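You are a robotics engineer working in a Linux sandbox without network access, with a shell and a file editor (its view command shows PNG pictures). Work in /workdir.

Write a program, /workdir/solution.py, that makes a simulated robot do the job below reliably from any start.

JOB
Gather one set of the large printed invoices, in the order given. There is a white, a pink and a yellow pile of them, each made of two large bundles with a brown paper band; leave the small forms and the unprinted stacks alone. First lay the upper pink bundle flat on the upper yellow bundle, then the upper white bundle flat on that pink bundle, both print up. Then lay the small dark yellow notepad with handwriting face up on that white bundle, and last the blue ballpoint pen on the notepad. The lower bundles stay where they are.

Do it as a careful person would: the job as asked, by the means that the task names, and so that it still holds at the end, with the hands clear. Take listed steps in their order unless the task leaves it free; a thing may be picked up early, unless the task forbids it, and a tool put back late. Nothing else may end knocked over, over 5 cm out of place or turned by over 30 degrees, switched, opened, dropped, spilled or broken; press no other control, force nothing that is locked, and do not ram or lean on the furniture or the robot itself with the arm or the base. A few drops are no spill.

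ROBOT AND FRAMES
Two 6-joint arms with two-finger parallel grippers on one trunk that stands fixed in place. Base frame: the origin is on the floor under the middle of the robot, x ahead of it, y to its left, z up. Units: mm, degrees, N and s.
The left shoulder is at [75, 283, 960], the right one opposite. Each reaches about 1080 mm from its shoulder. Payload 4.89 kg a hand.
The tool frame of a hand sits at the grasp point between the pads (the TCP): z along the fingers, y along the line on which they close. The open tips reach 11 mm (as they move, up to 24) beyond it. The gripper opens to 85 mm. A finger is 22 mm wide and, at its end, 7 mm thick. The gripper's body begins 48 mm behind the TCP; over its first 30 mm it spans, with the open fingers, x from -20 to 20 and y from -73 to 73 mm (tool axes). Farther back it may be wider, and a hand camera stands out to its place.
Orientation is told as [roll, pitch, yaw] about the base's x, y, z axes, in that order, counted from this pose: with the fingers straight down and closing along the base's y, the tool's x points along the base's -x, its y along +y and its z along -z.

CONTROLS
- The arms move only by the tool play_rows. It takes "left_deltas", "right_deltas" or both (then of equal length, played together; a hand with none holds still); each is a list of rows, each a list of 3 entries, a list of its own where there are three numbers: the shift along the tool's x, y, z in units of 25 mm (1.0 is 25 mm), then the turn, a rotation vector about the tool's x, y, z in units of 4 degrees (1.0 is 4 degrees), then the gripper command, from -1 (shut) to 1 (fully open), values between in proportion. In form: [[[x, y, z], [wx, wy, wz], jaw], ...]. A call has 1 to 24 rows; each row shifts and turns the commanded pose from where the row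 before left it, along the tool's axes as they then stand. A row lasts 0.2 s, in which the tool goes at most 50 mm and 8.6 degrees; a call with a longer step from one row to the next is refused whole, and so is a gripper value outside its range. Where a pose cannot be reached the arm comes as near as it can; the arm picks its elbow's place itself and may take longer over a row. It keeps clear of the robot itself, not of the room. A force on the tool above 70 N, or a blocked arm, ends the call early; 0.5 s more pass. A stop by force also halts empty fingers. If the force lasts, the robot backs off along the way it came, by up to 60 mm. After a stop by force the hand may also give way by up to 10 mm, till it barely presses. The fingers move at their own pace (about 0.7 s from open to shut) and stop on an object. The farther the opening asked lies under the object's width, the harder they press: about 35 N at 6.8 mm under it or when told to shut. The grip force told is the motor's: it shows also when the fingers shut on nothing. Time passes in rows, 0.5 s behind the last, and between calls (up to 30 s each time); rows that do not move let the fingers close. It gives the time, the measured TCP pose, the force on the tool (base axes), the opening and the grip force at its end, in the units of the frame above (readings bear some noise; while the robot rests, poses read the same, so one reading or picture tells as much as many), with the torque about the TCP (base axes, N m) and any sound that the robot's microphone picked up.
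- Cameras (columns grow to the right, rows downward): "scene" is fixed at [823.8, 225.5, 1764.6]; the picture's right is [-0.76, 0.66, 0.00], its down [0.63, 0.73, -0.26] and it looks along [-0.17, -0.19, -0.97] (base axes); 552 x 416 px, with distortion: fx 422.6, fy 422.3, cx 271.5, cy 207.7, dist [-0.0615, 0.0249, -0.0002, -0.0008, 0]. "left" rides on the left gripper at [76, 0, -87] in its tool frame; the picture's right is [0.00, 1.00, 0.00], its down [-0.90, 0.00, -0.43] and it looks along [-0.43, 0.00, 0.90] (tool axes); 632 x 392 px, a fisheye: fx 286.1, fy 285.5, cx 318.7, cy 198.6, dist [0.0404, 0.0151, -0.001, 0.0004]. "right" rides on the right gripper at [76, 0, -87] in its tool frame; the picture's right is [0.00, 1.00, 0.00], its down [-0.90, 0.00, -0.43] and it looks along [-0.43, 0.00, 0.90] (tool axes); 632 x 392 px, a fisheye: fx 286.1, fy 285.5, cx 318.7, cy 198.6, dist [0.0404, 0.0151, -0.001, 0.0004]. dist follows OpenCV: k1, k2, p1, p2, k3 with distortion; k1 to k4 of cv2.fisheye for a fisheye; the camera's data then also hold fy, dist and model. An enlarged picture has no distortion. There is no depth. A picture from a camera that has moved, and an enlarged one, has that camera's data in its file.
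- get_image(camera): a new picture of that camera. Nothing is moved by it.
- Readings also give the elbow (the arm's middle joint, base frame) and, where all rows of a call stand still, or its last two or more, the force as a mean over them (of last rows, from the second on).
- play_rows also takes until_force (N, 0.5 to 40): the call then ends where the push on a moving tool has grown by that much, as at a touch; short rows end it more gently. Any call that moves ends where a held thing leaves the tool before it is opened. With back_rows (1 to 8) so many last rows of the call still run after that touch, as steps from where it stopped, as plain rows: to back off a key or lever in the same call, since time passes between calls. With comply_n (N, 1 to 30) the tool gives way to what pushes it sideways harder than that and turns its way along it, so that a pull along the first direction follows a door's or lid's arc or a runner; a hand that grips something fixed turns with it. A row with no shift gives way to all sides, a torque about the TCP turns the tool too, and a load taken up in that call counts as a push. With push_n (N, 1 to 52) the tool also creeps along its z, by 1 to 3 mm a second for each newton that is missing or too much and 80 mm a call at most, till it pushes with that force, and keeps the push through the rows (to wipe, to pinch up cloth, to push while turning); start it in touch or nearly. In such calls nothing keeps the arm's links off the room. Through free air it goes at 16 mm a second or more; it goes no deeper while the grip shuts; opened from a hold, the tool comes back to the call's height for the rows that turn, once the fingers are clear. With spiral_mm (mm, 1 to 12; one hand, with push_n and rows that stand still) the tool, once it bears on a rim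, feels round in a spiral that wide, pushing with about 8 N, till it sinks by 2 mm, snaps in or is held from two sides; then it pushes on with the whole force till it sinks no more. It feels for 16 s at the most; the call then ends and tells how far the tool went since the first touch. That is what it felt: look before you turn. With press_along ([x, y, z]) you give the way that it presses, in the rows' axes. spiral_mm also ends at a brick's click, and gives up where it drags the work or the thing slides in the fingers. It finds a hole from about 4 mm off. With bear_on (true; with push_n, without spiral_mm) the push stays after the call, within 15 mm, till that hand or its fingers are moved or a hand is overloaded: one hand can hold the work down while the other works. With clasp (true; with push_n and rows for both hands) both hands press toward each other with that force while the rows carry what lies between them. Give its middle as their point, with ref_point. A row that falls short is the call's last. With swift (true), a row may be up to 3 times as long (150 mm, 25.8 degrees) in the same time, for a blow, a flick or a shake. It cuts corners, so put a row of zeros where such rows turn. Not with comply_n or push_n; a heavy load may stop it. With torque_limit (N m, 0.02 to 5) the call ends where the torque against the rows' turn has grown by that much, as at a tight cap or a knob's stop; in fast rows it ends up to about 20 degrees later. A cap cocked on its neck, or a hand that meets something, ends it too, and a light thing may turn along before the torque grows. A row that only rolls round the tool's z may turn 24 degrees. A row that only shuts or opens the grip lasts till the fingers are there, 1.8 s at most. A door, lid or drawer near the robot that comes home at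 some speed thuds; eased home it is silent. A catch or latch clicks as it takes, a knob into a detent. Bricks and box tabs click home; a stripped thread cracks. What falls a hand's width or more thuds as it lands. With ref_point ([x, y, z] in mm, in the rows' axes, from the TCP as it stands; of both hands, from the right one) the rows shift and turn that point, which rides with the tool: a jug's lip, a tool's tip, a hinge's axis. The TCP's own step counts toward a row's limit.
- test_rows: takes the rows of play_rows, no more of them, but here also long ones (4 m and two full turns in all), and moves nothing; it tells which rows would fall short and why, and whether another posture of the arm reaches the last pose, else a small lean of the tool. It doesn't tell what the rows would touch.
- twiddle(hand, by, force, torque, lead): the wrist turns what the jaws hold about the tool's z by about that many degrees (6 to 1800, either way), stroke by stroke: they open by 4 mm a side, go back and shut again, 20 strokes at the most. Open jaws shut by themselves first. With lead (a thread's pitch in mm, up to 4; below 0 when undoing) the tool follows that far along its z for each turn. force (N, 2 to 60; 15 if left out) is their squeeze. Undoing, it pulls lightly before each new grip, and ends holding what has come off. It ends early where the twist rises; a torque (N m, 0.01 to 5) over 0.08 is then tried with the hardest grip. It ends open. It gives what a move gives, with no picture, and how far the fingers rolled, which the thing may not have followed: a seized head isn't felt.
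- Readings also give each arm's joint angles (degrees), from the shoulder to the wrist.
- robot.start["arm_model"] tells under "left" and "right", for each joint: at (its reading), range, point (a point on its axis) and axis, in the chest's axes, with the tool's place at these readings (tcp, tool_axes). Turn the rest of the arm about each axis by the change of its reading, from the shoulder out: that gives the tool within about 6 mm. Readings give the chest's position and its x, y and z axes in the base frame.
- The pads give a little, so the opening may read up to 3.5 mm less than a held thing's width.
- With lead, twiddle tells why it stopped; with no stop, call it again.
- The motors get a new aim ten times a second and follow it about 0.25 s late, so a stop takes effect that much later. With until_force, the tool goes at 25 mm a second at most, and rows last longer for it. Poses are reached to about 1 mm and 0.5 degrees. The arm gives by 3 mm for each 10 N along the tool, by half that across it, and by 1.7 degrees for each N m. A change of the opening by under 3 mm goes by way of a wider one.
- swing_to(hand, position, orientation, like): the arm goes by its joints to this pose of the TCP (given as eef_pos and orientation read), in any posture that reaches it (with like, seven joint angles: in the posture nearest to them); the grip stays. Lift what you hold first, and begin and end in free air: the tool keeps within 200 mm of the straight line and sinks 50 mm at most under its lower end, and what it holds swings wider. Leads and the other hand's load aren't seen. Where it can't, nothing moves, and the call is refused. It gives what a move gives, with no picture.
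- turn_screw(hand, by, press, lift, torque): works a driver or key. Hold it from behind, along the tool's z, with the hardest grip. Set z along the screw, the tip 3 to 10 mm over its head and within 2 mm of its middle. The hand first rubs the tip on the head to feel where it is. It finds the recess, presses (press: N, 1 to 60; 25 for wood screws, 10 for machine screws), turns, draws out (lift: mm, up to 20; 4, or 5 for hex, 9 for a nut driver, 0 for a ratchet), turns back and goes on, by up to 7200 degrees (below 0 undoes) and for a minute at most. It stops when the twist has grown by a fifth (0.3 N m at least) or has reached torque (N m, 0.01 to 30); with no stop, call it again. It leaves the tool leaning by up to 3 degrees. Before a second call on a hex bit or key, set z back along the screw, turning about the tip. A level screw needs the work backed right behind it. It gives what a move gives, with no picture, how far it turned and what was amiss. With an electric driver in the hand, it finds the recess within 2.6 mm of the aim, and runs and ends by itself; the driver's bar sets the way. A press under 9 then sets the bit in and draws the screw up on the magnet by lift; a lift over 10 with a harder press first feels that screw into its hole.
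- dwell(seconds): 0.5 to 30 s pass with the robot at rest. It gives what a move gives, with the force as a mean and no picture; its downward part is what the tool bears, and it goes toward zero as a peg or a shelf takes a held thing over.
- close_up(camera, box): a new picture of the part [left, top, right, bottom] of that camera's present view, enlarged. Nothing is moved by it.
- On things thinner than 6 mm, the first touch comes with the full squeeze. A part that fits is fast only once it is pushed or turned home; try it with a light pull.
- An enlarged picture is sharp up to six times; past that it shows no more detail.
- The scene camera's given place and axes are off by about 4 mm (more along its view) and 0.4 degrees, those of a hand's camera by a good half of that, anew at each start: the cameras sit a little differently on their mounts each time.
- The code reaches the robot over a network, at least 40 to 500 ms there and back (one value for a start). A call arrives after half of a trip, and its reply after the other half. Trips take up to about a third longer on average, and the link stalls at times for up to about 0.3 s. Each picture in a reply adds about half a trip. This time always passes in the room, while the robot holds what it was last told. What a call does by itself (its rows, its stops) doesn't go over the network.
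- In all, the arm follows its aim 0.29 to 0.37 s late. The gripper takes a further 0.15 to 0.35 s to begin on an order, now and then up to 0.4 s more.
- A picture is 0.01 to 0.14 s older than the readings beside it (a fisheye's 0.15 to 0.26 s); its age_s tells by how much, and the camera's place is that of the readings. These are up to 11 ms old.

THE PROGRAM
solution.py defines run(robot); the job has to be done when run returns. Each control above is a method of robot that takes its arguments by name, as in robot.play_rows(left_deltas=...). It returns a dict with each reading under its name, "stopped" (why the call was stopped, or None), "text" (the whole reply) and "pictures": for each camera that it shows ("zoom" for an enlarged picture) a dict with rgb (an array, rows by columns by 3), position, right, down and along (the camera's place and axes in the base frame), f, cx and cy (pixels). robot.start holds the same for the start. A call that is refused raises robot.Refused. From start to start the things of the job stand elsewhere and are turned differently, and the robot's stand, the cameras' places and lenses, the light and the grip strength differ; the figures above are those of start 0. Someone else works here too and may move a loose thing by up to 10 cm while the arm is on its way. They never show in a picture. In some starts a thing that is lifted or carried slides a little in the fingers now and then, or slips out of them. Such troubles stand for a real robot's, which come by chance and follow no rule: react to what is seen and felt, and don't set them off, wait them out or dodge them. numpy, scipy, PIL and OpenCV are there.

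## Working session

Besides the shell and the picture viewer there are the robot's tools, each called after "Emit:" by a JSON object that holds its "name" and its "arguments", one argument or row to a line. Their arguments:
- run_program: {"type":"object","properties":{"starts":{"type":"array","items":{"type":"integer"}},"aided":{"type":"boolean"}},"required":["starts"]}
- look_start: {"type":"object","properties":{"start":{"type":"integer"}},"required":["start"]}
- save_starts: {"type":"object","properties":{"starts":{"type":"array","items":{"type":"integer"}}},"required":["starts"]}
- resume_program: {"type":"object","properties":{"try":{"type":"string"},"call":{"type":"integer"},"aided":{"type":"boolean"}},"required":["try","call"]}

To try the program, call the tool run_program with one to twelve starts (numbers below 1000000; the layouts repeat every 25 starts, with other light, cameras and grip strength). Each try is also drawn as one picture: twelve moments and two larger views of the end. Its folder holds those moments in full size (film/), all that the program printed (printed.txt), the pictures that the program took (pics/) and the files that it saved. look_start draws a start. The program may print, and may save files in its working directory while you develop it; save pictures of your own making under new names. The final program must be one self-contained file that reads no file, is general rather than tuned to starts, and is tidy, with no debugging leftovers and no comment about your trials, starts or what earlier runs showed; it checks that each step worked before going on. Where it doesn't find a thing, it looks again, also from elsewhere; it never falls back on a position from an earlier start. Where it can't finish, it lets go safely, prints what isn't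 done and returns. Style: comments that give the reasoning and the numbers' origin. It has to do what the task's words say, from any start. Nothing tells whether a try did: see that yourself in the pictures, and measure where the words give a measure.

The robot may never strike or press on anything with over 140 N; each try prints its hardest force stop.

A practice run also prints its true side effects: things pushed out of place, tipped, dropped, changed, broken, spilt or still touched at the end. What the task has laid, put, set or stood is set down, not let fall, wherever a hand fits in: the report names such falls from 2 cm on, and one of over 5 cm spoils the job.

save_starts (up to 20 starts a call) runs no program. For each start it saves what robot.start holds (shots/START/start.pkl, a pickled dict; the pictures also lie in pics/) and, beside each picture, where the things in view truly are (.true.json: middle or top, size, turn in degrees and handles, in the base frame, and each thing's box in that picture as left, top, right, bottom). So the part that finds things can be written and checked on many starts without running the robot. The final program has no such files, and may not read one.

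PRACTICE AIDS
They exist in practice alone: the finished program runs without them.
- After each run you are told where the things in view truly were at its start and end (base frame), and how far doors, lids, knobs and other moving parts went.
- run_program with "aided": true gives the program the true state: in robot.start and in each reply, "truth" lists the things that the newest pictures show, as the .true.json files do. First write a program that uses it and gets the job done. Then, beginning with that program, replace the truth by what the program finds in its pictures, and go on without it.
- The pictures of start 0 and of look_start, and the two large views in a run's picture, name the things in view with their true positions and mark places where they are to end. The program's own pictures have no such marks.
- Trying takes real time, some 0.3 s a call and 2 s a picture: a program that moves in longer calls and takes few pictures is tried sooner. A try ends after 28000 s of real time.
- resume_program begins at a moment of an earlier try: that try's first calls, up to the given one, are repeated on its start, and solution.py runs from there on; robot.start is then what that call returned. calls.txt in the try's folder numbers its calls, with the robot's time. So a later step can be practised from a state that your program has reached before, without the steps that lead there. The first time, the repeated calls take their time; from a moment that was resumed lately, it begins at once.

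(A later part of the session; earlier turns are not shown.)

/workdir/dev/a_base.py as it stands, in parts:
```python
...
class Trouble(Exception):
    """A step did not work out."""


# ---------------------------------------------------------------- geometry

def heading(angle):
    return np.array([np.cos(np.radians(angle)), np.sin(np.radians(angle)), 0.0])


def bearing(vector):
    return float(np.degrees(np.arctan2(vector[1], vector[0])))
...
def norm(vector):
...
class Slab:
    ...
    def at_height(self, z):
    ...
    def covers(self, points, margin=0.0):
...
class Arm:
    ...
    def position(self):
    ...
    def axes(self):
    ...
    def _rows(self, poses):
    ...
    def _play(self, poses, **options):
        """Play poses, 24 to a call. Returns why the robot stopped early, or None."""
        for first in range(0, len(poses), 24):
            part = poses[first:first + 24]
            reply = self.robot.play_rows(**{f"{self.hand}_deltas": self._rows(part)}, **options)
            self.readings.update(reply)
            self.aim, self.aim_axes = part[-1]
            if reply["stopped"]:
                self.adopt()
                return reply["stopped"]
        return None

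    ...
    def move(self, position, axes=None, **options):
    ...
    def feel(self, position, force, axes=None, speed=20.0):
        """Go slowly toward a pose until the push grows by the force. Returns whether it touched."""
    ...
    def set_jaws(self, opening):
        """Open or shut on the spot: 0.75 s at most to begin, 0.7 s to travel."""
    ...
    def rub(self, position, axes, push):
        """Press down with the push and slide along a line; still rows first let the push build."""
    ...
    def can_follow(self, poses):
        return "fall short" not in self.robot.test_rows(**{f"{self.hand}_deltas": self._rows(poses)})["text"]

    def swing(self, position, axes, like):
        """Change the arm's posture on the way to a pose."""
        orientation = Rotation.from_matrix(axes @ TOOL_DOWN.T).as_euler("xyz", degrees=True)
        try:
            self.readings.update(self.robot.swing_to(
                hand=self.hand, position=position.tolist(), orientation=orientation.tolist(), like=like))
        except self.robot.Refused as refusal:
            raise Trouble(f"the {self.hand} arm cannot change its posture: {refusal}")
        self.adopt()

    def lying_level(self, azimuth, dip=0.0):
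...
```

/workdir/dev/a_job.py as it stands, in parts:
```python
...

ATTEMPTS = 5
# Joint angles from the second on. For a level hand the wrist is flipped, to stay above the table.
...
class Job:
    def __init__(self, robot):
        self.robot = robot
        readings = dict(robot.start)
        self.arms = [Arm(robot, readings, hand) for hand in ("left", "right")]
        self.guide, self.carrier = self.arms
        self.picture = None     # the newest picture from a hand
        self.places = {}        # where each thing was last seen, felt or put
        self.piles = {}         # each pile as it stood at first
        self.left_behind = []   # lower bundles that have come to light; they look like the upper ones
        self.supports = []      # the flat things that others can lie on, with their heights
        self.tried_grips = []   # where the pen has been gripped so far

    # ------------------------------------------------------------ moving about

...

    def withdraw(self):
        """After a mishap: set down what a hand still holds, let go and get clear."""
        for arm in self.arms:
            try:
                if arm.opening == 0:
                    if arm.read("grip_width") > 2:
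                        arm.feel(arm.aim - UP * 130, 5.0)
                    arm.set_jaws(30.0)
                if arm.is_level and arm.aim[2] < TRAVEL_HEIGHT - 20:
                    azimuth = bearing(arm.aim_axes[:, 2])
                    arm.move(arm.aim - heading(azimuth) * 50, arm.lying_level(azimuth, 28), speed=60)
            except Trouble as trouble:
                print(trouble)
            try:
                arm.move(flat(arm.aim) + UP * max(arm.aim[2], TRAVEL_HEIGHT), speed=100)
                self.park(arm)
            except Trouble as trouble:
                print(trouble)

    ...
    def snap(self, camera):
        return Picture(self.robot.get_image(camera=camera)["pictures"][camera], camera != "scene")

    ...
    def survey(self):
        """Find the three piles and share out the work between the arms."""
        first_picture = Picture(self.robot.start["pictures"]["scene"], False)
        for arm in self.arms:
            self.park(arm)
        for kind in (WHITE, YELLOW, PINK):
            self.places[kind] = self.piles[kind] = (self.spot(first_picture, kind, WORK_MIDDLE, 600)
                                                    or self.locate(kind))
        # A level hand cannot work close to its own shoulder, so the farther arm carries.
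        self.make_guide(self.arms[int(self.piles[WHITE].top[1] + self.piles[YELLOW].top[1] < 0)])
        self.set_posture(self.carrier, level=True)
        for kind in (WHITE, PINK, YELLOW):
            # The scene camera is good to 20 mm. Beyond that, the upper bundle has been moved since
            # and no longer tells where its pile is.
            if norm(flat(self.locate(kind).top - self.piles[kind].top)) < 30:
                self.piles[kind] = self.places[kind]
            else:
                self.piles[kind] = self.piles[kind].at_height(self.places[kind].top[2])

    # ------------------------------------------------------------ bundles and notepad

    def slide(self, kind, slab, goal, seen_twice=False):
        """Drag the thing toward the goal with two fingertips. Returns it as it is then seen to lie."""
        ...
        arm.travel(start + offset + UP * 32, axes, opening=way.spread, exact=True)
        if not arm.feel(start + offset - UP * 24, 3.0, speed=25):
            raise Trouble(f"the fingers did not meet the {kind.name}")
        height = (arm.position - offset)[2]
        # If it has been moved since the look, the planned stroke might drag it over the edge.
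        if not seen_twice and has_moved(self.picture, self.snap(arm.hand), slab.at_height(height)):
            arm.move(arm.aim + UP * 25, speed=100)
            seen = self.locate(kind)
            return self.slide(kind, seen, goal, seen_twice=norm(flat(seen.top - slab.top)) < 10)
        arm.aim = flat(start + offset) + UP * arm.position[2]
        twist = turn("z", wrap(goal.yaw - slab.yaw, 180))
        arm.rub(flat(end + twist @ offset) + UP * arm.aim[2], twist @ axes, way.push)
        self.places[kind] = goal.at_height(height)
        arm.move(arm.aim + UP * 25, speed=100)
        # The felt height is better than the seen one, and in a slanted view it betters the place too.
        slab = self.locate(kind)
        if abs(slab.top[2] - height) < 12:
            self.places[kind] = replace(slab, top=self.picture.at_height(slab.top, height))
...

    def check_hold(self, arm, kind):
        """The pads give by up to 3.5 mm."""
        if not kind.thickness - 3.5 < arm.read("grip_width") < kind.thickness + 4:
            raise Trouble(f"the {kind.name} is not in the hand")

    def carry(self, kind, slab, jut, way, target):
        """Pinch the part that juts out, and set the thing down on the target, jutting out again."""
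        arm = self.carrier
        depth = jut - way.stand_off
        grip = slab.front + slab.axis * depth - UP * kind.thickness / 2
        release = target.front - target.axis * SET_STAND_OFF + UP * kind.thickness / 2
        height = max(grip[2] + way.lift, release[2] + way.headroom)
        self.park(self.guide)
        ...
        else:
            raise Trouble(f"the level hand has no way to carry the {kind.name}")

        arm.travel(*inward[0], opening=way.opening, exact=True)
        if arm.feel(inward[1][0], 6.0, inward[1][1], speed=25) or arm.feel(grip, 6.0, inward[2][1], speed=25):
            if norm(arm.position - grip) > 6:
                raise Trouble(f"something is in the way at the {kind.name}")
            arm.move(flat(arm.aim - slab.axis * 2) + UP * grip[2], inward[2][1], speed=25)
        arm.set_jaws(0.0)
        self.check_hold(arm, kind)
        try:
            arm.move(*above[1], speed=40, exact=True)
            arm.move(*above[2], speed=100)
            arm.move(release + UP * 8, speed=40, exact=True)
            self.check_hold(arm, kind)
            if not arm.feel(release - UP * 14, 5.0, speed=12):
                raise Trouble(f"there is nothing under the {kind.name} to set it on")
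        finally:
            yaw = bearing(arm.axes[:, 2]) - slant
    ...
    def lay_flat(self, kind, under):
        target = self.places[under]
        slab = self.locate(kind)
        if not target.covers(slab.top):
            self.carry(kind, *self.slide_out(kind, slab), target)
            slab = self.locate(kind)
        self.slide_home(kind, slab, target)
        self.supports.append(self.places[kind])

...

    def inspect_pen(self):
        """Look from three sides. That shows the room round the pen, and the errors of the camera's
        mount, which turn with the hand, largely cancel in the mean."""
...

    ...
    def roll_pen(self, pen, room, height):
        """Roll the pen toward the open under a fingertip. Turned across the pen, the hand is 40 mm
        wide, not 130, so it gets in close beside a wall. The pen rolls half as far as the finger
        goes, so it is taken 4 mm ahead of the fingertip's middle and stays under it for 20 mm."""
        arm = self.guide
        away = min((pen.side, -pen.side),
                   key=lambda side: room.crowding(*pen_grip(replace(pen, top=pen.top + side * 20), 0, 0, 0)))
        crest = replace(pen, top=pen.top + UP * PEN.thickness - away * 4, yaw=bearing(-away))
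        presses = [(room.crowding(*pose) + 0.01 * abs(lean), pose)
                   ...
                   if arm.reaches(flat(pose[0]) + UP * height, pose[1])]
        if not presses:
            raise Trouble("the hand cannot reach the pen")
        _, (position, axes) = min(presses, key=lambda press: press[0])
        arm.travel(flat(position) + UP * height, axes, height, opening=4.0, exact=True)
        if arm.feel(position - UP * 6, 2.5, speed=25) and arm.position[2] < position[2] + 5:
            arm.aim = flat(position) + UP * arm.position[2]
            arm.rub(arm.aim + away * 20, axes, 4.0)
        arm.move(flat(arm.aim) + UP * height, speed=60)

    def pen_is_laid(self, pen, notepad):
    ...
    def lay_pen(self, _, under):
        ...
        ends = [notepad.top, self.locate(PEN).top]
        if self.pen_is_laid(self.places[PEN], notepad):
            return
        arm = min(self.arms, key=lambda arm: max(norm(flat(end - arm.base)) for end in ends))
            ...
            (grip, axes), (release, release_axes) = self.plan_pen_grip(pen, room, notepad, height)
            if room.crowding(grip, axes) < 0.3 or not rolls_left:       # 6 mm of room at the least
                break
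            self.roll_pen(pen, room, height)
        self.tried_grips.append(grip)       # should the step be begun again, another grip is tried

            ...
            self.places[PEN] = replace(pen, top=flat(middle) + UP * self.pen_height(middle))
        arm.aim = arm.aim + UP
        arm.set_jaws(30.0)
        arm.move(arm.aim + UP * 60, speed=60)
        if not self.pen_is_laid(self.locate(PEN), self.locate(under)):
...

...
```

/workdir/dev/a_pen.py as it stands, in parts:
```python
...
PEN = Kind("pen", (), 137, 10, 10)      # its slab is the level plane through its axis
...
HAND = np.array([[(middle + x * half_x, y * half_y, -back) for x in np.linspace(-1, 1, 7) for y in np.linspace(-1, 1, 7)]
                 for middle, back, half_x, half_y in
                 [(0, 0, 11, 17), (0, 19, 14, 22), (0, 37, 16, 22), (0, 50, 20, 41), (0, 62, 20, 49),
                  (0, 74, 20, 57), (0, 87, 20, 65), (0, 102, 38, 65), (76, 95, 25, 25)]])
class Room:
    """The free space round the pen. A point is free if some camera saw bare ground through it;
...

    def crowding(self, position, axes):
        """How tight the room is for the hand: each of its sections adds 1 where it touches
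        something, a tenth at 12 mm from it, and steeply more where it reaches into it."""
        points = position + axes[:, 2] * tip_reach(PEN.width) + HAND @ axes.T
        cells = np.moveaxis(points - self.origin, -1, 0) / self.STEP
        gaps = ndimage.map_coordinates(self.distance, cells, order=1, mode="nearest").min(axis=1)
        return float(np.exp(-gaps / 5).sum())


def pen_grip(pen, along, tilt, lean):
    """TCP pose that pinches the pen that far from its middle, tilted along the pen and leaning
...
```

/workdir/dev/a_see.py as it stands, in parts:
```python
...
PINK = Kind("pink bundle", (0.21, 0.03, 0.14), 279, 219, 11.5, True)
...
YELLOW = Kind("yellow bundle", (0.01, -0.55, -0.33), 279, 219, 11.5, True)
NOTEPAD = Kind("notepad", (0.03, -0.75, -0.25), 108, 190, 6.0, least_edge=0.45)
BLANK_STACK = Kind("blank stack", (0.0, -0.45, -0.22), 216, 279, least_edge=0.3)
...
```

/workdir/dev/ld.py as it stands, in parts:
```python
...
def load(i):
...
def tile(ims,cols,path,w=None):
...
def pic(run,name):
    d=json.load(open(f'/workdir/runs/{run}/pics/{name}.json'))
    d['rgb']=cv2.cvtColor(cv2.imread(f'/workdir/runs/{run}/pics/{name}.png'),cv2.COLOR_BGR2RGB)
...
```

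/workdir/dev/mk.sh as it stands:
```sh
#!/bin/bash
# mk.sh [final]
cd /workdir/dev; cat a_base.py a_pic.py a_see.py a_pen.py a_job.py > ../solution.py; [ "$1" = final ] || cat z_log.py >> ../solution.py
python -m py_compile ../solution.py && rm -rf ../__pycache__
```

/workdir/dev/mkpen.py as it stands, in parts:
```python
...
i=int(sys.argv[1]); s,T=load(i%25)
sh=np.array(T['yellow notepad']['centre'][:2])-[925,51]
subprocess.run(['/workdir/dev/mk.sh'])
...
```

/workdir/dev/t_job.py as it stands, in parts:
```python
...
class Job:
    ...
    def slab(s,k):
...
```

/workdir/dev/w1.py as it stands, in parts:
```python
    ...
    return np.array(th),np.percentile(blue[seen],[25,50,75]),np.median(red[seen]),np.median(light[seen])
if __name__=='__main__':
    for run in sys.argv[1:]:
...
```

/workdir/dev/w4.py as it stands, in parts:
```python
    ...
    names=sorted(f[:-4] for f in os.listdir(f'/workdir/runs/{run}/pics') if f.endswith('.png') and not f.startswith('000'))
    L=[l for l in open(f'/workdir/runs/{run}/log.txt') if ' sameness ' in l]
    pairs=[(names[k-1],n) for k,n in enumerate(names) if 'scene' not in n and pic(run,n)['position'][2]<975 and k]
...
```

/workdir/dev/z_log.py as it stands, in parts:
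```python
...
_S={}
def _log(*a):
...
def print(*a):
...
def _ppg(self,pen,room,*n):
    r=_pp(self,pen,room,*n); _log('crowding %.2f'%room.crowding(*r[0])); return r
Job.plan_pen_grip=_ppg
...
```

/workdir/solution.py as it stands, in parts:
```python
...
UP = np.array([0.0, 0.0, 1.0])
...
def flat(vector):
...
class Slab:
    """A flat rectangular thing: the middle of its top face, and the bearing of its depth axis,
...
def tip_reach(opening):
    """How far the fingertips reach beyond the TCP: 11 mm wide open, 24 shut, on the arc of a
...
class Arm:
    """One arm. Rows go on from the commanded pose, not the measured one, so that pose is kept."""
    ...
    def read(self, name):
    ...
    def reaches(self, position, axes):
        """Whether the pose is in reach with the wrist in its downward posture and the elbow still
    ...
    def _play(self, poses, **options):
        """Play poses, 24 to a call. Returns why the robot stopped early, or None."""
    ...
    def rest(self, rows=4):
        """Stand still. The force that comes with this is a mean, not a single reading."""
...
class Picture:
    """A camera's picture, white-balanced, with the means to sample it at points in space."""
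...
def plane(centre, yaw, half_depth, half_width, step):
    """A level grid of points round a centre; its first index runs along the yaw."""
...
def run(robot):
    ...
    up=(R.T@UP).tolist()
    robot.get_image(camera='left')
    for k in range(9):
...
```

View /tmp/t1.png

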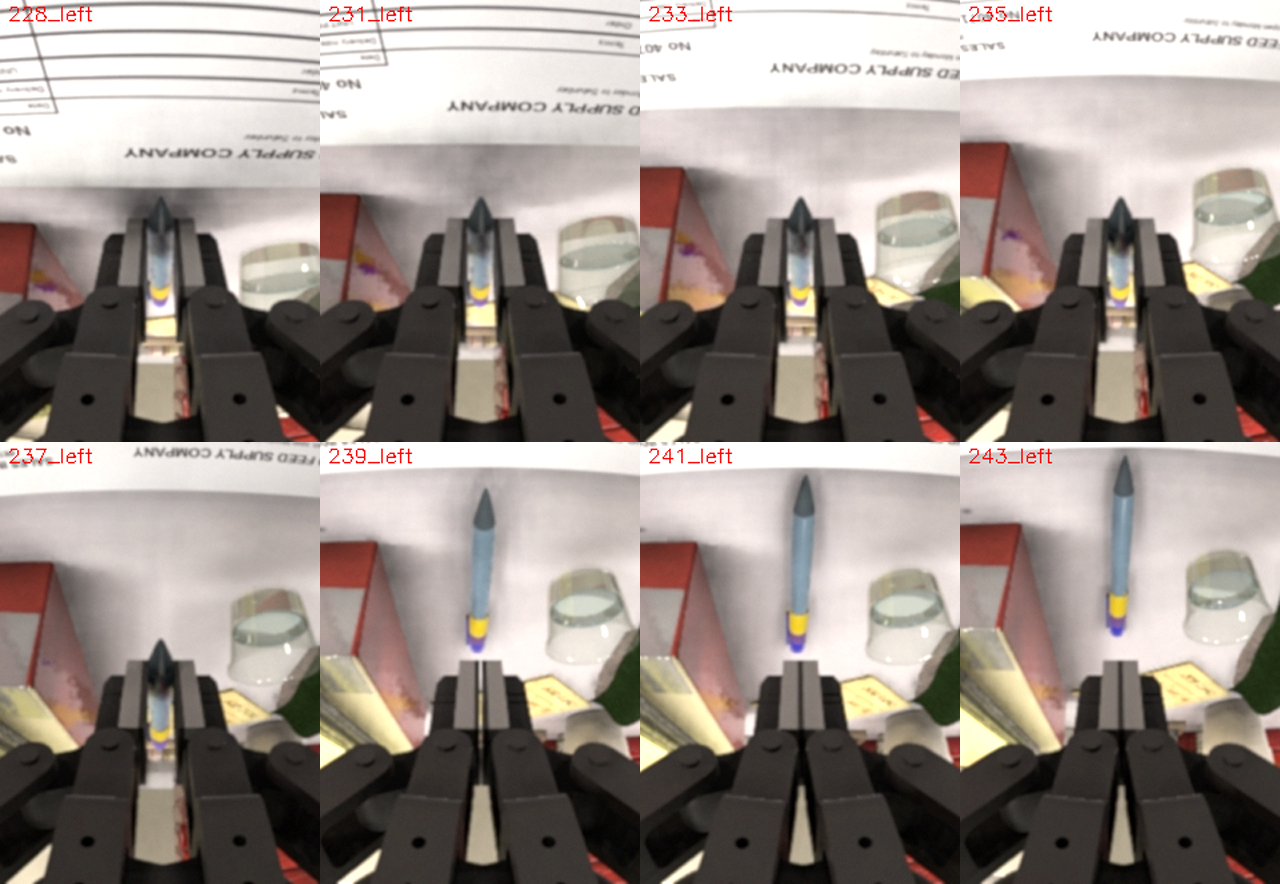

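```bash
cd /workdir; cd dev && ./mk.sh final && cp ../solution.py /tmp/sol.py && cat > x1.py <<'E'
# offline: room and grips at every inspect_pen of given runs
import sys,re,os,time; sys.path.insert(0,'/tmp'); sys.path.insert(0,'/workdir/dev')
from ld import *
import sol; from sol import *
def inspections(run):
    L=open(f'/workdir/runs/{run}/log.txt').read().split('\n')
    start=int(run.split('start')[1]); s,T=load(start%25)
    sh=np.array(list(np.array(T['yellow notepad']['centre'][:2])-[925,51])+[0])
    S=lambda p,y,k:Slab(np.array(p)+sh,y,k.depth,k.width)
    pad=S([690,-260,811.6],-4.5,NOTEPAD)
    sup=[S([697,14,772],1,PINK),S([700,240,772.5],0,PINK),S([688,-261,806],-5,PINK),S([1000,1,839],1.5,BLANK_STACK),pad]
    calls=[l.split() for l in open(f'/workdir/runs/{run}/calls.txt') if l[0].isdigit()]
    shots=[float(c[1]) for c in calls if c[3]=='get_image']
    names=sorted(f[:-4] for f in os.listdir(f'/workdir/runs/{run}/pics') if f.endswith('.png') and not f.startswith('000'))
    assert len(shots)==len(names)
    for l in L:
        if ' inspect_pen ' in l and '->' in l:
            t=float(l.split()[0]); a=[float(x) for x in re.findall(r'-?\d+\.?\d*',l.split('->')[1])]
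            ns=[n for n,tt in zip(names,shots) if tt<t+0.6][-3:]
            pen=Slab(np.array(a[:3]),a[3],137,10)
            yield s,pen,[Picture(pic(run,n),True) for n in ns],sup,pad,ns[0].split('_')[1]
class R:
    def __init__(s,st): s.start=st
def best(arm,room,pen):
    out=[]
    for end,along,tilt,lean in product((0,180),range(-40,41,8),range(-40,41,5),(0,6,-6,12,-12)):
        p,ax=pen_grip(replace(pen,yaw=pen.yaw+end),along,tilt,lean)
        if arm.reaches(flat(p)+UP*888,ax):
            c=room.crowding(p,ax); out.append((c+0.003*abs(along)+0.002*abs(tilt)+0.002*lean**2,c,along,tilt,lean,p,ax))
    b=min(out,key=lambda o:o[0]); p,ax=b[-2:]
    pts=p+ax[:,2]*tip_reach(10)+HAND@ax.T
    g=ndimage.map_coordinates(room.distance,np.moveaxis(pts-room.origin,-1,0)/room.STEP,order=1,mode='nearest').min(axis=1)
    return b[1],g
if __name__=='__main__':
  ims=[]
  for run in sys.argv[1:]:
    for k,(s,pen,pics,sup,pad,hand) in enumerate(inspections(run)):
        if k>2: break
        room=Room(pics,pen,sup); arm=Arm(R(s),dict(s),hand)
        c,g=best(arm,room,pen); txt=''
        for way in (1,-1):
            q=replace(pen,top=pen.top+pen.side*way*12)
            pts=plane(pen.top+pen.side*way*15,pen.yaw,60,0,5)
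            free=ndimage.map_coordinates(room.distance,np.moveaxis(pts-room.origin,-1,0)/room.STEP,order=1,mode='nearest').min()
            txt+=' | dy%+.0f c%.2f free%.0f'%((q.top-pen.top)[1],best(arm,room,q)[0],free)
        print(run,k,pen.top.round(),'c%.2f'%c,g.round().astype(int).tolist(),txt,flush=True)
        if k==0:
            h=(room.distance<0).sum(axis=2)*3; im=cv2.applyColorMap(np.uint8(np.clip(h*3,0,255))[::-1,::-1],cv2.COLORMAP_VIRIDIS)[...,::-1].copy()
            im=cv2.resize(im,None,fx=2.5,fy=2.5,interpolation=0); cv2.putText(im,run,(5,15),0,0.5,(255,0,0),1); ims.append(im)
  tile(ims,4,'/tmp/t1.png')
E
python x1.py 017_start{55,59,52,57,54,51,58,50}
```

```text
017_start55 0 [942. 214. 766.] c0.42 [15, 13, 18, 12, 11, 18, 27, 36, 17]  | dy-12 c0.55 free27 | dy+12 c0.68 free17
017_start55 1 [943. 232. 766.] c0.57 [25, 22, 29, 26, 18, 10, 5, 15, 41]  | dy-12 c0.50 free26 | dy+12 c0.49 free-0
017_start55 2 [945. 250. 766.] c0.39 [26, 24, 32, 22, 16, 9, 11, 14, 29]  | dy-12 c0.37 free26 | dy+12 c0.54 free-3
017_start59 0 [926. 182. 766.] c1.07 [4, 4, 14, 16, 21, 30, 43, 47, 14]  | dy+12 c0.28 free25 | dy-12 c5.26 free4
017_start59 1 [928. 193. 766.] c0.31 [12, 12, 17, 16, 23, 29, 40, 52, 16]  | dy+12 c0.14 free28 | dy-12 c1.55 free9
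017_start59 2 [928. 207. 766.] c0.19 [16, 20, 22, 13, 21, 26, 35, 45, 17]  | dy+12 c0.14 free21 | dy-12 c0.61 free18
017_start52 0 [879. 137. 766.] c1.06 [4, 5, 14, 14, 21, 21, 18, 30, 14]  | dy-12 c8.38 free3 | dy+12 c0.38 free27
017_start52 1 [879. 148. 766.] c1.34 [10, 6, 11, 11, 17, 11, 5, 10, 16]  | dy-12 c2.92 free12 | dy+12 c0.56 free27
017_start52 2 [879. 162. 766.] c0.13 [24, 24, 22, 16, 22, 30, 24, 27, 17]  | dy-12 c0.25 free27 | dy+12 c0.13 free18
017_start57 0 [974. 132. 766.] c0.49 [9, 9, 17, 16, 22, 31, 41, 47, 14]  | dy+12 c0.34 free21 | dy-12 c3.77 free4
017_start57 1 [974. 143. 766.] c0.44 [7, 14, 20, 16, 23, 27, 35, 46, 16]  | dy+12 c0.28 free24 | dy-12 c0.90 free4
017_start57 2 [975. 143. 766.] c0.21 [17, 14, 20, 16, 22, 26, 35, 46, 16]  | dy+12 c0.12 free24 | dy-12 c0.77 free16
017_start54 0 [935. 151. 766.] c0.25 [13, 17, 20, 14, 21, 28, 36, 42, 17]  | dy-12 c0.67 free15 | dy+12 c0.23 free25
017_start51 0 [934. 219. 766.] c0.27 [14, 15, 22, 13, 17, 23, 33, 40, 17]  | dy-12 c0.29 free29 | dy+12 c0.62 free11
017_start58 0 [924. 257. 766.] c0.23 [16, 15, 25, 14, 18, 21, 27, 23, 22]  | dy+0 c0.68 free18 | dy+0 c0.11 free21
017_start50 0 [875. 245. 766.] c0.20 [18, 17, 22, 18, 19, 19, 20, 19, 23]  | dy-1 c0.56 free14 | dy+1 c0.17 free15
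```

View /tmp/t1.png

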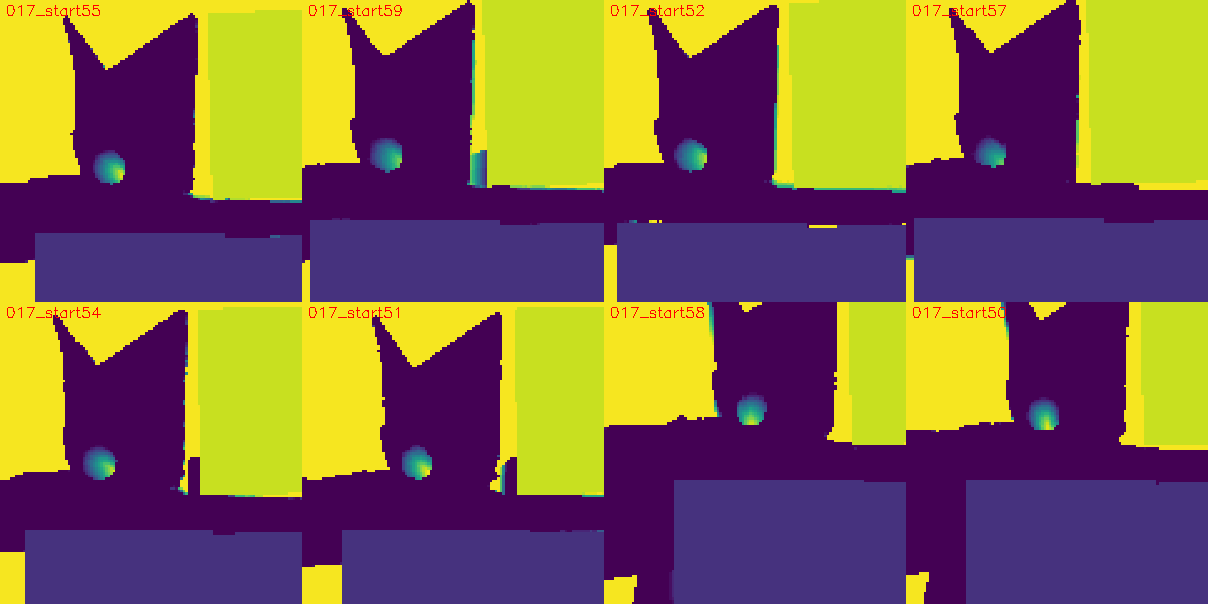

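```bash
cd /workdir/dev && python - <<'E'
import re
def sub(f,a,b,n=1):
    s=open(f).read(); assert s.count(a)>=1,(f,a); assert n!=1 or s.count(a)==1,(f,a); open(f,'w').write(s.replace(a,b))
# --- refusals
sub('a_base.py','''    """A step did not work out."""
''','''    """A step did not work out."""


def order(robot, control, **arguments):
    """Call one of the robot's controls. A refusal is trouble like any other."""
    try:
        return getattr(robot, control)(**arguments)
    except robot.Refused as refusal:
        raise Trouble(f"{control} was refused: {refusal}") from None
''')
sub('a_base.py','''reply = self.robot.play_rows(**{f"{self.hand}_deltas": self._rows(part)}, **options)''',
 '''reply = order(self.robot, "play_rows", **{f"{self.hand}_deltas": self._rows(part)}, **options)''')
sub('a_base.py','''        return "fall short" not in self.robot.test_rows(**{f"{self.hand}_deltas": self._rows(poses)})["text"]''',
 '''        reply = order(self.robot, "test_rows", **{f"{self.hand}_deltas": self._rows(poses)})
        return "fall short" not in reply["text"]''')
sub('a_base.py','''        try:
            self.readings.update(self.robot.swing_to(
                hand=self.hand, position=position.tolist(), orientation=orientation.tolist(), like=like))
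        except self.robot.Refused as refusal:
            raise Trouble(f"the {self.hand} arm cannot change its posture: {refusal}")
''','''        self.readings.update(order(self.robot, "swing_to", hand=self.hand, position=position.tolist(),
                                   orientation=orientation.tolist(), like=like))
''')
sub('a_job.py','''Picture(self.robot.get_image(camera=camera)["pictures"][camera], camera != "scene")''',
 '''Picture(order(self.robot, "get_image", camera=camera)["pictures"][camera], camera != "scene")''')
# --- room
sub('a_pen.py','''    def crowding(self, position, axes):
        """How tight the room is for the hand: each of its sections adds 1 where it touches
        something, a tenth at 12 mm from it, and steeply more where it reaches into it."""
        points = position + axes[:, 2] * tip_reach(PEN.width) + HAND @ axes.T
        cells = np.moveaxis(points - self.origin, -1, 0) / self.STEP
        gaps = ndimage.map_coordinates(self.distance, cells, order=1, mode="nearest").min(axis=1)
        return float(np.exp(-gaps / 5).sum())
''','''    def clearance(self, points):
        """How far points are from anything solid; below 0 inside it."""
        cells = np.moveaxis(points - self.origin, -1, 0) / self.STEP
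        return ndimage.map_coordinates(self.distance, cells, order=1, mode="nearest")

    def gaps(self, position, axes):
        """The clearance of each section of the hand."""
        return self.clearance(position + axes[:, 2] * tip_reach(PEN.width) + HAND @ axes.T).min(axis=1)

    def crowding(self, position, axes):
        """How tight the room is for the hand: each of its sections adds 1 where it touches
        something, a tenth at 12 mm from it, and steeply more where it reaches into it."""
        return float(np.exp(-self.gaps(position, axes) / 5).sum())
''')
sub('a_job.py','''        """Roll the pen toward the open under a fingertip. Turned across the pen, the hand is 40 mm
        wide, not 130, so it gets in close beside a wall. The pen rolls half as far as the finger
        goes, so it is taken 4 mm ahead of the fingertip's middle and stays under it for 20 mm."""
        arm = self.guide
        away = min((pen.side, -pen.side),
                   key=lambda side: room.crowding(*pen_grip(replace(pen, top=pen.top + side * 20), 0, 0, 0)))
''','''        """Roll the pen toward the open under a fingertip, if there is room for that. Returns whether
        it did. Turned across the pen, the hand is 40 mm wide, not 130, so it gets in close beside
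        a wall. The pen rolls half as far as the finger goes, so it is taken 4 mm ahead of the
        fingertip's middle and stays under it for a stroke of 20 mm; on its clip it skids as far."""
        arm = self.guide
        room_at = lambda side: room.clearance(plane(pen.top + side * 20, pen.yaw, PEN.depth / 2, 0, 5.0)).min()
        away = max((pen.side, -pen.side), key=room_at)
''')
sub('a_job.py','''        if not presses:
            raise Trouble("the hand cannot reach the pen")
        _, (position, axes) = min(presses, key=lambda press: press[0])
''','''        if room_at(away) < PEN.width or not presses:
            return False
        _, (position, axes) = min(presses, key=lambda press: press[0])
''')
sub('a_job.py','''        if arm.feel(position - UP * 6, 2.5, speed=25) and arm.position[2] < position[2] + 5:
            arm.aim = flat(position) + UP * arm.position[2]
            arm.rub(arm.aim + away * 20, axes, 4.0)
        arm.move(flat(arm.aim) + UP * height, speed=60)
''','''        on_pen = arm.feel(position - UP * 6, 2.5, speed=25) and arm.position[2] < position[2] + 5
        if on_pen:
            arm.aim = flat(position) + UP * arm.position[2]
            arm.rub(arm.aim + away * 20, axes, 4.0)
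        arm.move(flat(arm.aim) + UP * height, speed=60)
        return on_pen
''')
sub('a_job.py','''            if room.crowding(grip, axes) < 0.3 or not rolls_left:       # 6 mm of room at the least
                break
            self.roll_pen(pen, room, height)
''','''            # The fingers need their opening's 5 mm a side, and the camera may be 3 mm off.
            if room.gaps(grip, axes).min() > 8 or not rolls_left or not self.roll_pen(pen, room, height):
                break
''')
# --- re-lay what fell
sub('a_job.py','''        self.tried_grips = []   # where the pen has been gripped so far
''','''        self.tried_grips = []   # where the pen has been gripped so far
        self.set_down = None    # the thing last set down; one that only fell into its place is laid again
''')
sub('a_job.py','''        arm.set_jaws(0.0)
        self.check_hold(arm, kind)
''','''        self.pinch(arm, kind)
''')
sub('a_job.py','''        arm.set_jaws(0.0)
        self.check_hold(arm, PEN)
''','''        self.pinch(arm, PEN)
''')
sub('a_job.py','''    def check_hold(self, arm, kind):
        """The pads give by up to 3.5 mm."""
        if not kind.thickness - 3.5 < arm.read("grip_width") < kind.thickness + 4:
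            raise Trouble(f"the {kind.name} is not in the hand")

''','')
sub('a_job.py','''    def withdraw(self):
''','''    def check_hold(self, arm, kind):
        """The pads give by up to 3.5 mm."""
        if not kind.thickness - 3.5 < arm.read("grip_width") < kind.thickness + 4:
            raise Trouble(f"the {kind.name} is not in the hand")

    def pinch(self, arm, kind):
        self.set_down = None
        arm.set_jaws(0.0)
        self.check_hold(arm, kind)

    def withdraw(self):
''')
sub('a_job.py','''        arm.set_jaws(30.0)
        lift =''','''        self.set_down = kind
        arm.set_jaws(30.0)
        lift =''')
sub('a_job.py','''        arm.aim = arm.aim + UP
        arm.set_jaws(30.0)
''','''        self.set_down = PEN
        arm.aim = arm.aim + UP
        arm.set_jaws(30.0)
''')
sub('a_job.py','''        if not target.covers(slab.top):
''','''        if self.set_down is not kind or not target.covers(slab.top):
''')
sub('a_job.py','''        if self.pen_is_laid(self.places[PEN], notepad):
''','''        if self.set_down is PEN and self.pen_is_laid(self.places[PEN], notepad):
''')
sub('a_job.py','''                self.piles[kind] = self.piles[kind].at_height(self.places[kind].top[2])
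''','''                self.piles[kind] = self.piles[kind].at_height(self.places[kind].top[2])
        self.supports = [self.places[YELLOW]]
''')
sub('a_job.py','ATTEMPTS = 5','ATTEMPTS = 8')
sub('a_job.py','''            return self.slide(kind, seen, goal, seen_twice=norm(flat(seen.top - slab.top)) < 10)
''','''            return seen if norm(flat(seen.top - slab.top)) > 10 else self.slide(kind, seen, goal, seen_twice=True)
''')
sub('z_log.py',"_log('crowding %.2f'%room.crowding(*r[0]))","_log('crowding %.2f gap %.0f'%(room.crowding(*r[0]),room.gaps(*r[0]).min()))")
E
./mk.sh; sed -n '/def slide(/,/def way_in/p' a_job.py
```

```text
    def slide(self, kind, slab, goal, seen_twice=False):
        """Drag the thing toward the goal with two fingertips. Returns it as it is then seen to lie."""
        arm, way = self.guide, handling(kind)
        start = slab.top + slab.axis * way.press_at
        end = flat(goal.top) + UP * start[2] + goal.axis * way.press_at
        end += (end - start) * 2 / max(norm(end - start), 10)       # the arm's give costs 2 mm
        for tilt in range(0, 50, 5):
            axes = pointing_down(arm.toward(start), tilt)
            # A tilted finger, 22 mm wide, touches with a corner.
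            offset = UP * 11 * np.sin(np.radians(tilt)) - axes[:, 2] * tip_reach(way.spread)
            if all(arm.reaches(point + offset + UP * up, axes) for point in (start, end) for up in (0, 170)):
                break
        arm.travel(start + offset + UP * 32, axes, opening=way.spread, exact=True)
        if not arm.feel(start + offset - UP * 24, 3.0, speed=25):
            raise Trouble(f"the fingers did not meet the {kind.name}")
        height = (arm.position - offset)[2]
        # If it has been moved since the look, the planned stroke might drag it over the edge.
        if not seen_twice and has_moved(self.picture, self.snap(arm.hand), slab.at_height(height)):
            arm.move(arm.aim + UP * 25, speed=100)
            seen = self.locate(kind)
            return seen if norm(flat(seen.top - slab.top)) > 10 else self.slide(kind, seen, goal, seen_twice=True)
        arm.aim = flat(start + offset) + UP * arm.position[2]
        twist = turn("z", wrap(goal.yaw - slab.yaw, 180))
        arm.rub(flat(end + twist @ offset) + UP * arm.aim[2], twist @ axes, way.push)
        self.places[kind] = goal.at_height(height)
        arm.move(arm.aim + UP * 25, speed=100)
        # The felt height is better than the seen one, and in a slanted view it betters the place too.
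        slab = self.locate(kind)
        if abs(slab.top[2] - height) < 12:
            self.places[kind] = replace(slab, top=self.picture.at_height(slab.top, height))
        return self.places[kind]

    def support_of(self, kind, slab):
        """What the thing lies on, over whose front edge it can be made to jut out, and the approach."""
        if kind is NOTEPAD:
            for stack in find_slabs(self.picture, BLANK_STACK, slab.top - UP * kind.thickness, 190, 0):
                if stack.covers(slab.top):
                    return stack, BEHIND_THE_PILES
        pile = min(self.piles.values(), key=lambda pile: norm(flat(pile.top - slab.top)))
        # A thing that has slipped from the hand may lie across the gap between two piles.
        if not replace(pile, width=pile.width + 80).covers(slab.top):
            raise Trouble(f"the {kind.name} lies where no finger can get under it")
        return pile, AT_A_PILE

    def slide_out(self, kind, slab):
        """Make the thing jut out toward the robot. Returns it, how far it juts out, and the approach."""
        way, (support, _) = handling(kind), self.support_of(kind, slab)
        for _ in range(4):
            # Square to the edge, and within the support's width.
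            play = (support.width - kind.width) / 2 + 5
            aside = np.clip((slab.top - support.top) @ support.side, -play, play)
            top = support.front + support.side * aside + support.axis * (kind.depth / 2 - way.jut)
            slab = self.slide(kind, slab, replace(slab, top=top, yaw=support.yaw))
            support, approach = self.support_of(kind, slab)
            jut = (support.front - slab.front) @ support.axis
            if abs(jut - way.jut) < 0.12 * way.jut and abs(wrap(slab.yaw - support.yaw, 180)) < 4:
                lower = support.at_height(slab.top[2] - kind.thickness)
                if not any(other.covers(lower.top) for other in self.supports):
                    self.supports.append(lower)
                    self.left_behind += [lower] * kind.banded
                return slab, jut, approach
        raise Trouble(f"the {kind.name} does not slide out")

    def way_in(self, grip, yaw, slant, depth, dips):
```

```bash
cd /workdir/dev && cat > z_inj.py <<'E'

# ======== dev fault injection
import os
_PLANS=eval(open('/workdir/dev/inj_plans.txt').read())
_P={}
_i2=Job.__init__
def _i3(self,robot):
    _i2(self,robot)
    k=0
    while True:
        try: os.mkdir('/tmp/inj/%d'%k); break
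        except FileExistsError: k+=1
    _P.update({a:list(b) for a,b in _PLANS[k%len(_PLANS)].items()}); print('PLAN',k,_P)
Job.__init__=_i3
_pi=Job.pinch
def _pin(self,arm,kind): _S['kind']=kind.name.split()[0]; return _pi(self,arm,kind)
Job.pinch=_pin
_fo=Arm.follow
def _fol(self,poses,**o):
    far=[p for p in poses if norm(flat(p[0]-self.aim))>150]
    if self.opening==0 and far and _P.get(_S.get('kind')):
        f=_P[_S['kind']].pop(0); p,ax=far[0]
        tw=Rotation.from_matrix(self.aim_axes.T@ax).as_rotvec()
        _fo(self,[(self.aim+(p-self.aim)*f,self.aim_axes@Rotation.from_rotvec(tw*f).as_matrix())],speed=100)
        self.opening=30.0
        if self.is_level:
            self.rest(2); self._play([(self.aim-self.aim_axes[:,2]*d,self.aim_axes) for d in (45,65,65)])
        else: self.rest(3)
        self.opening=0.0; self.rest(4)
        raise Trouble('INJECTED drop of %s at %.2f %s'%(_S['kind'],f,self.position))
    return _fo(self,poses,**o)
Arm.follow=_fol
E
cat > inj_plans.txt <<'E'
[dict(pink=[0.4],white=[0.75],notepad=[0.55],pen=[0.5]),
 dict(pink=[0.7],white=[0.3],notepad=[0.85],pen=[0.9]),
 dict(white=[0.5],notepad=[0.3],pen=[0.7]),
 dict(pink=[0.15],white=[0.95],notepad=[0.7],pen=[0.2])]
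E
rm -rf /tmp/inj; mkdir /tmp/inj; chmod 777 /tmp/inj; ./mk.sh; cat z_inj.py >> ../solution.py
```

```text
(no output)
```

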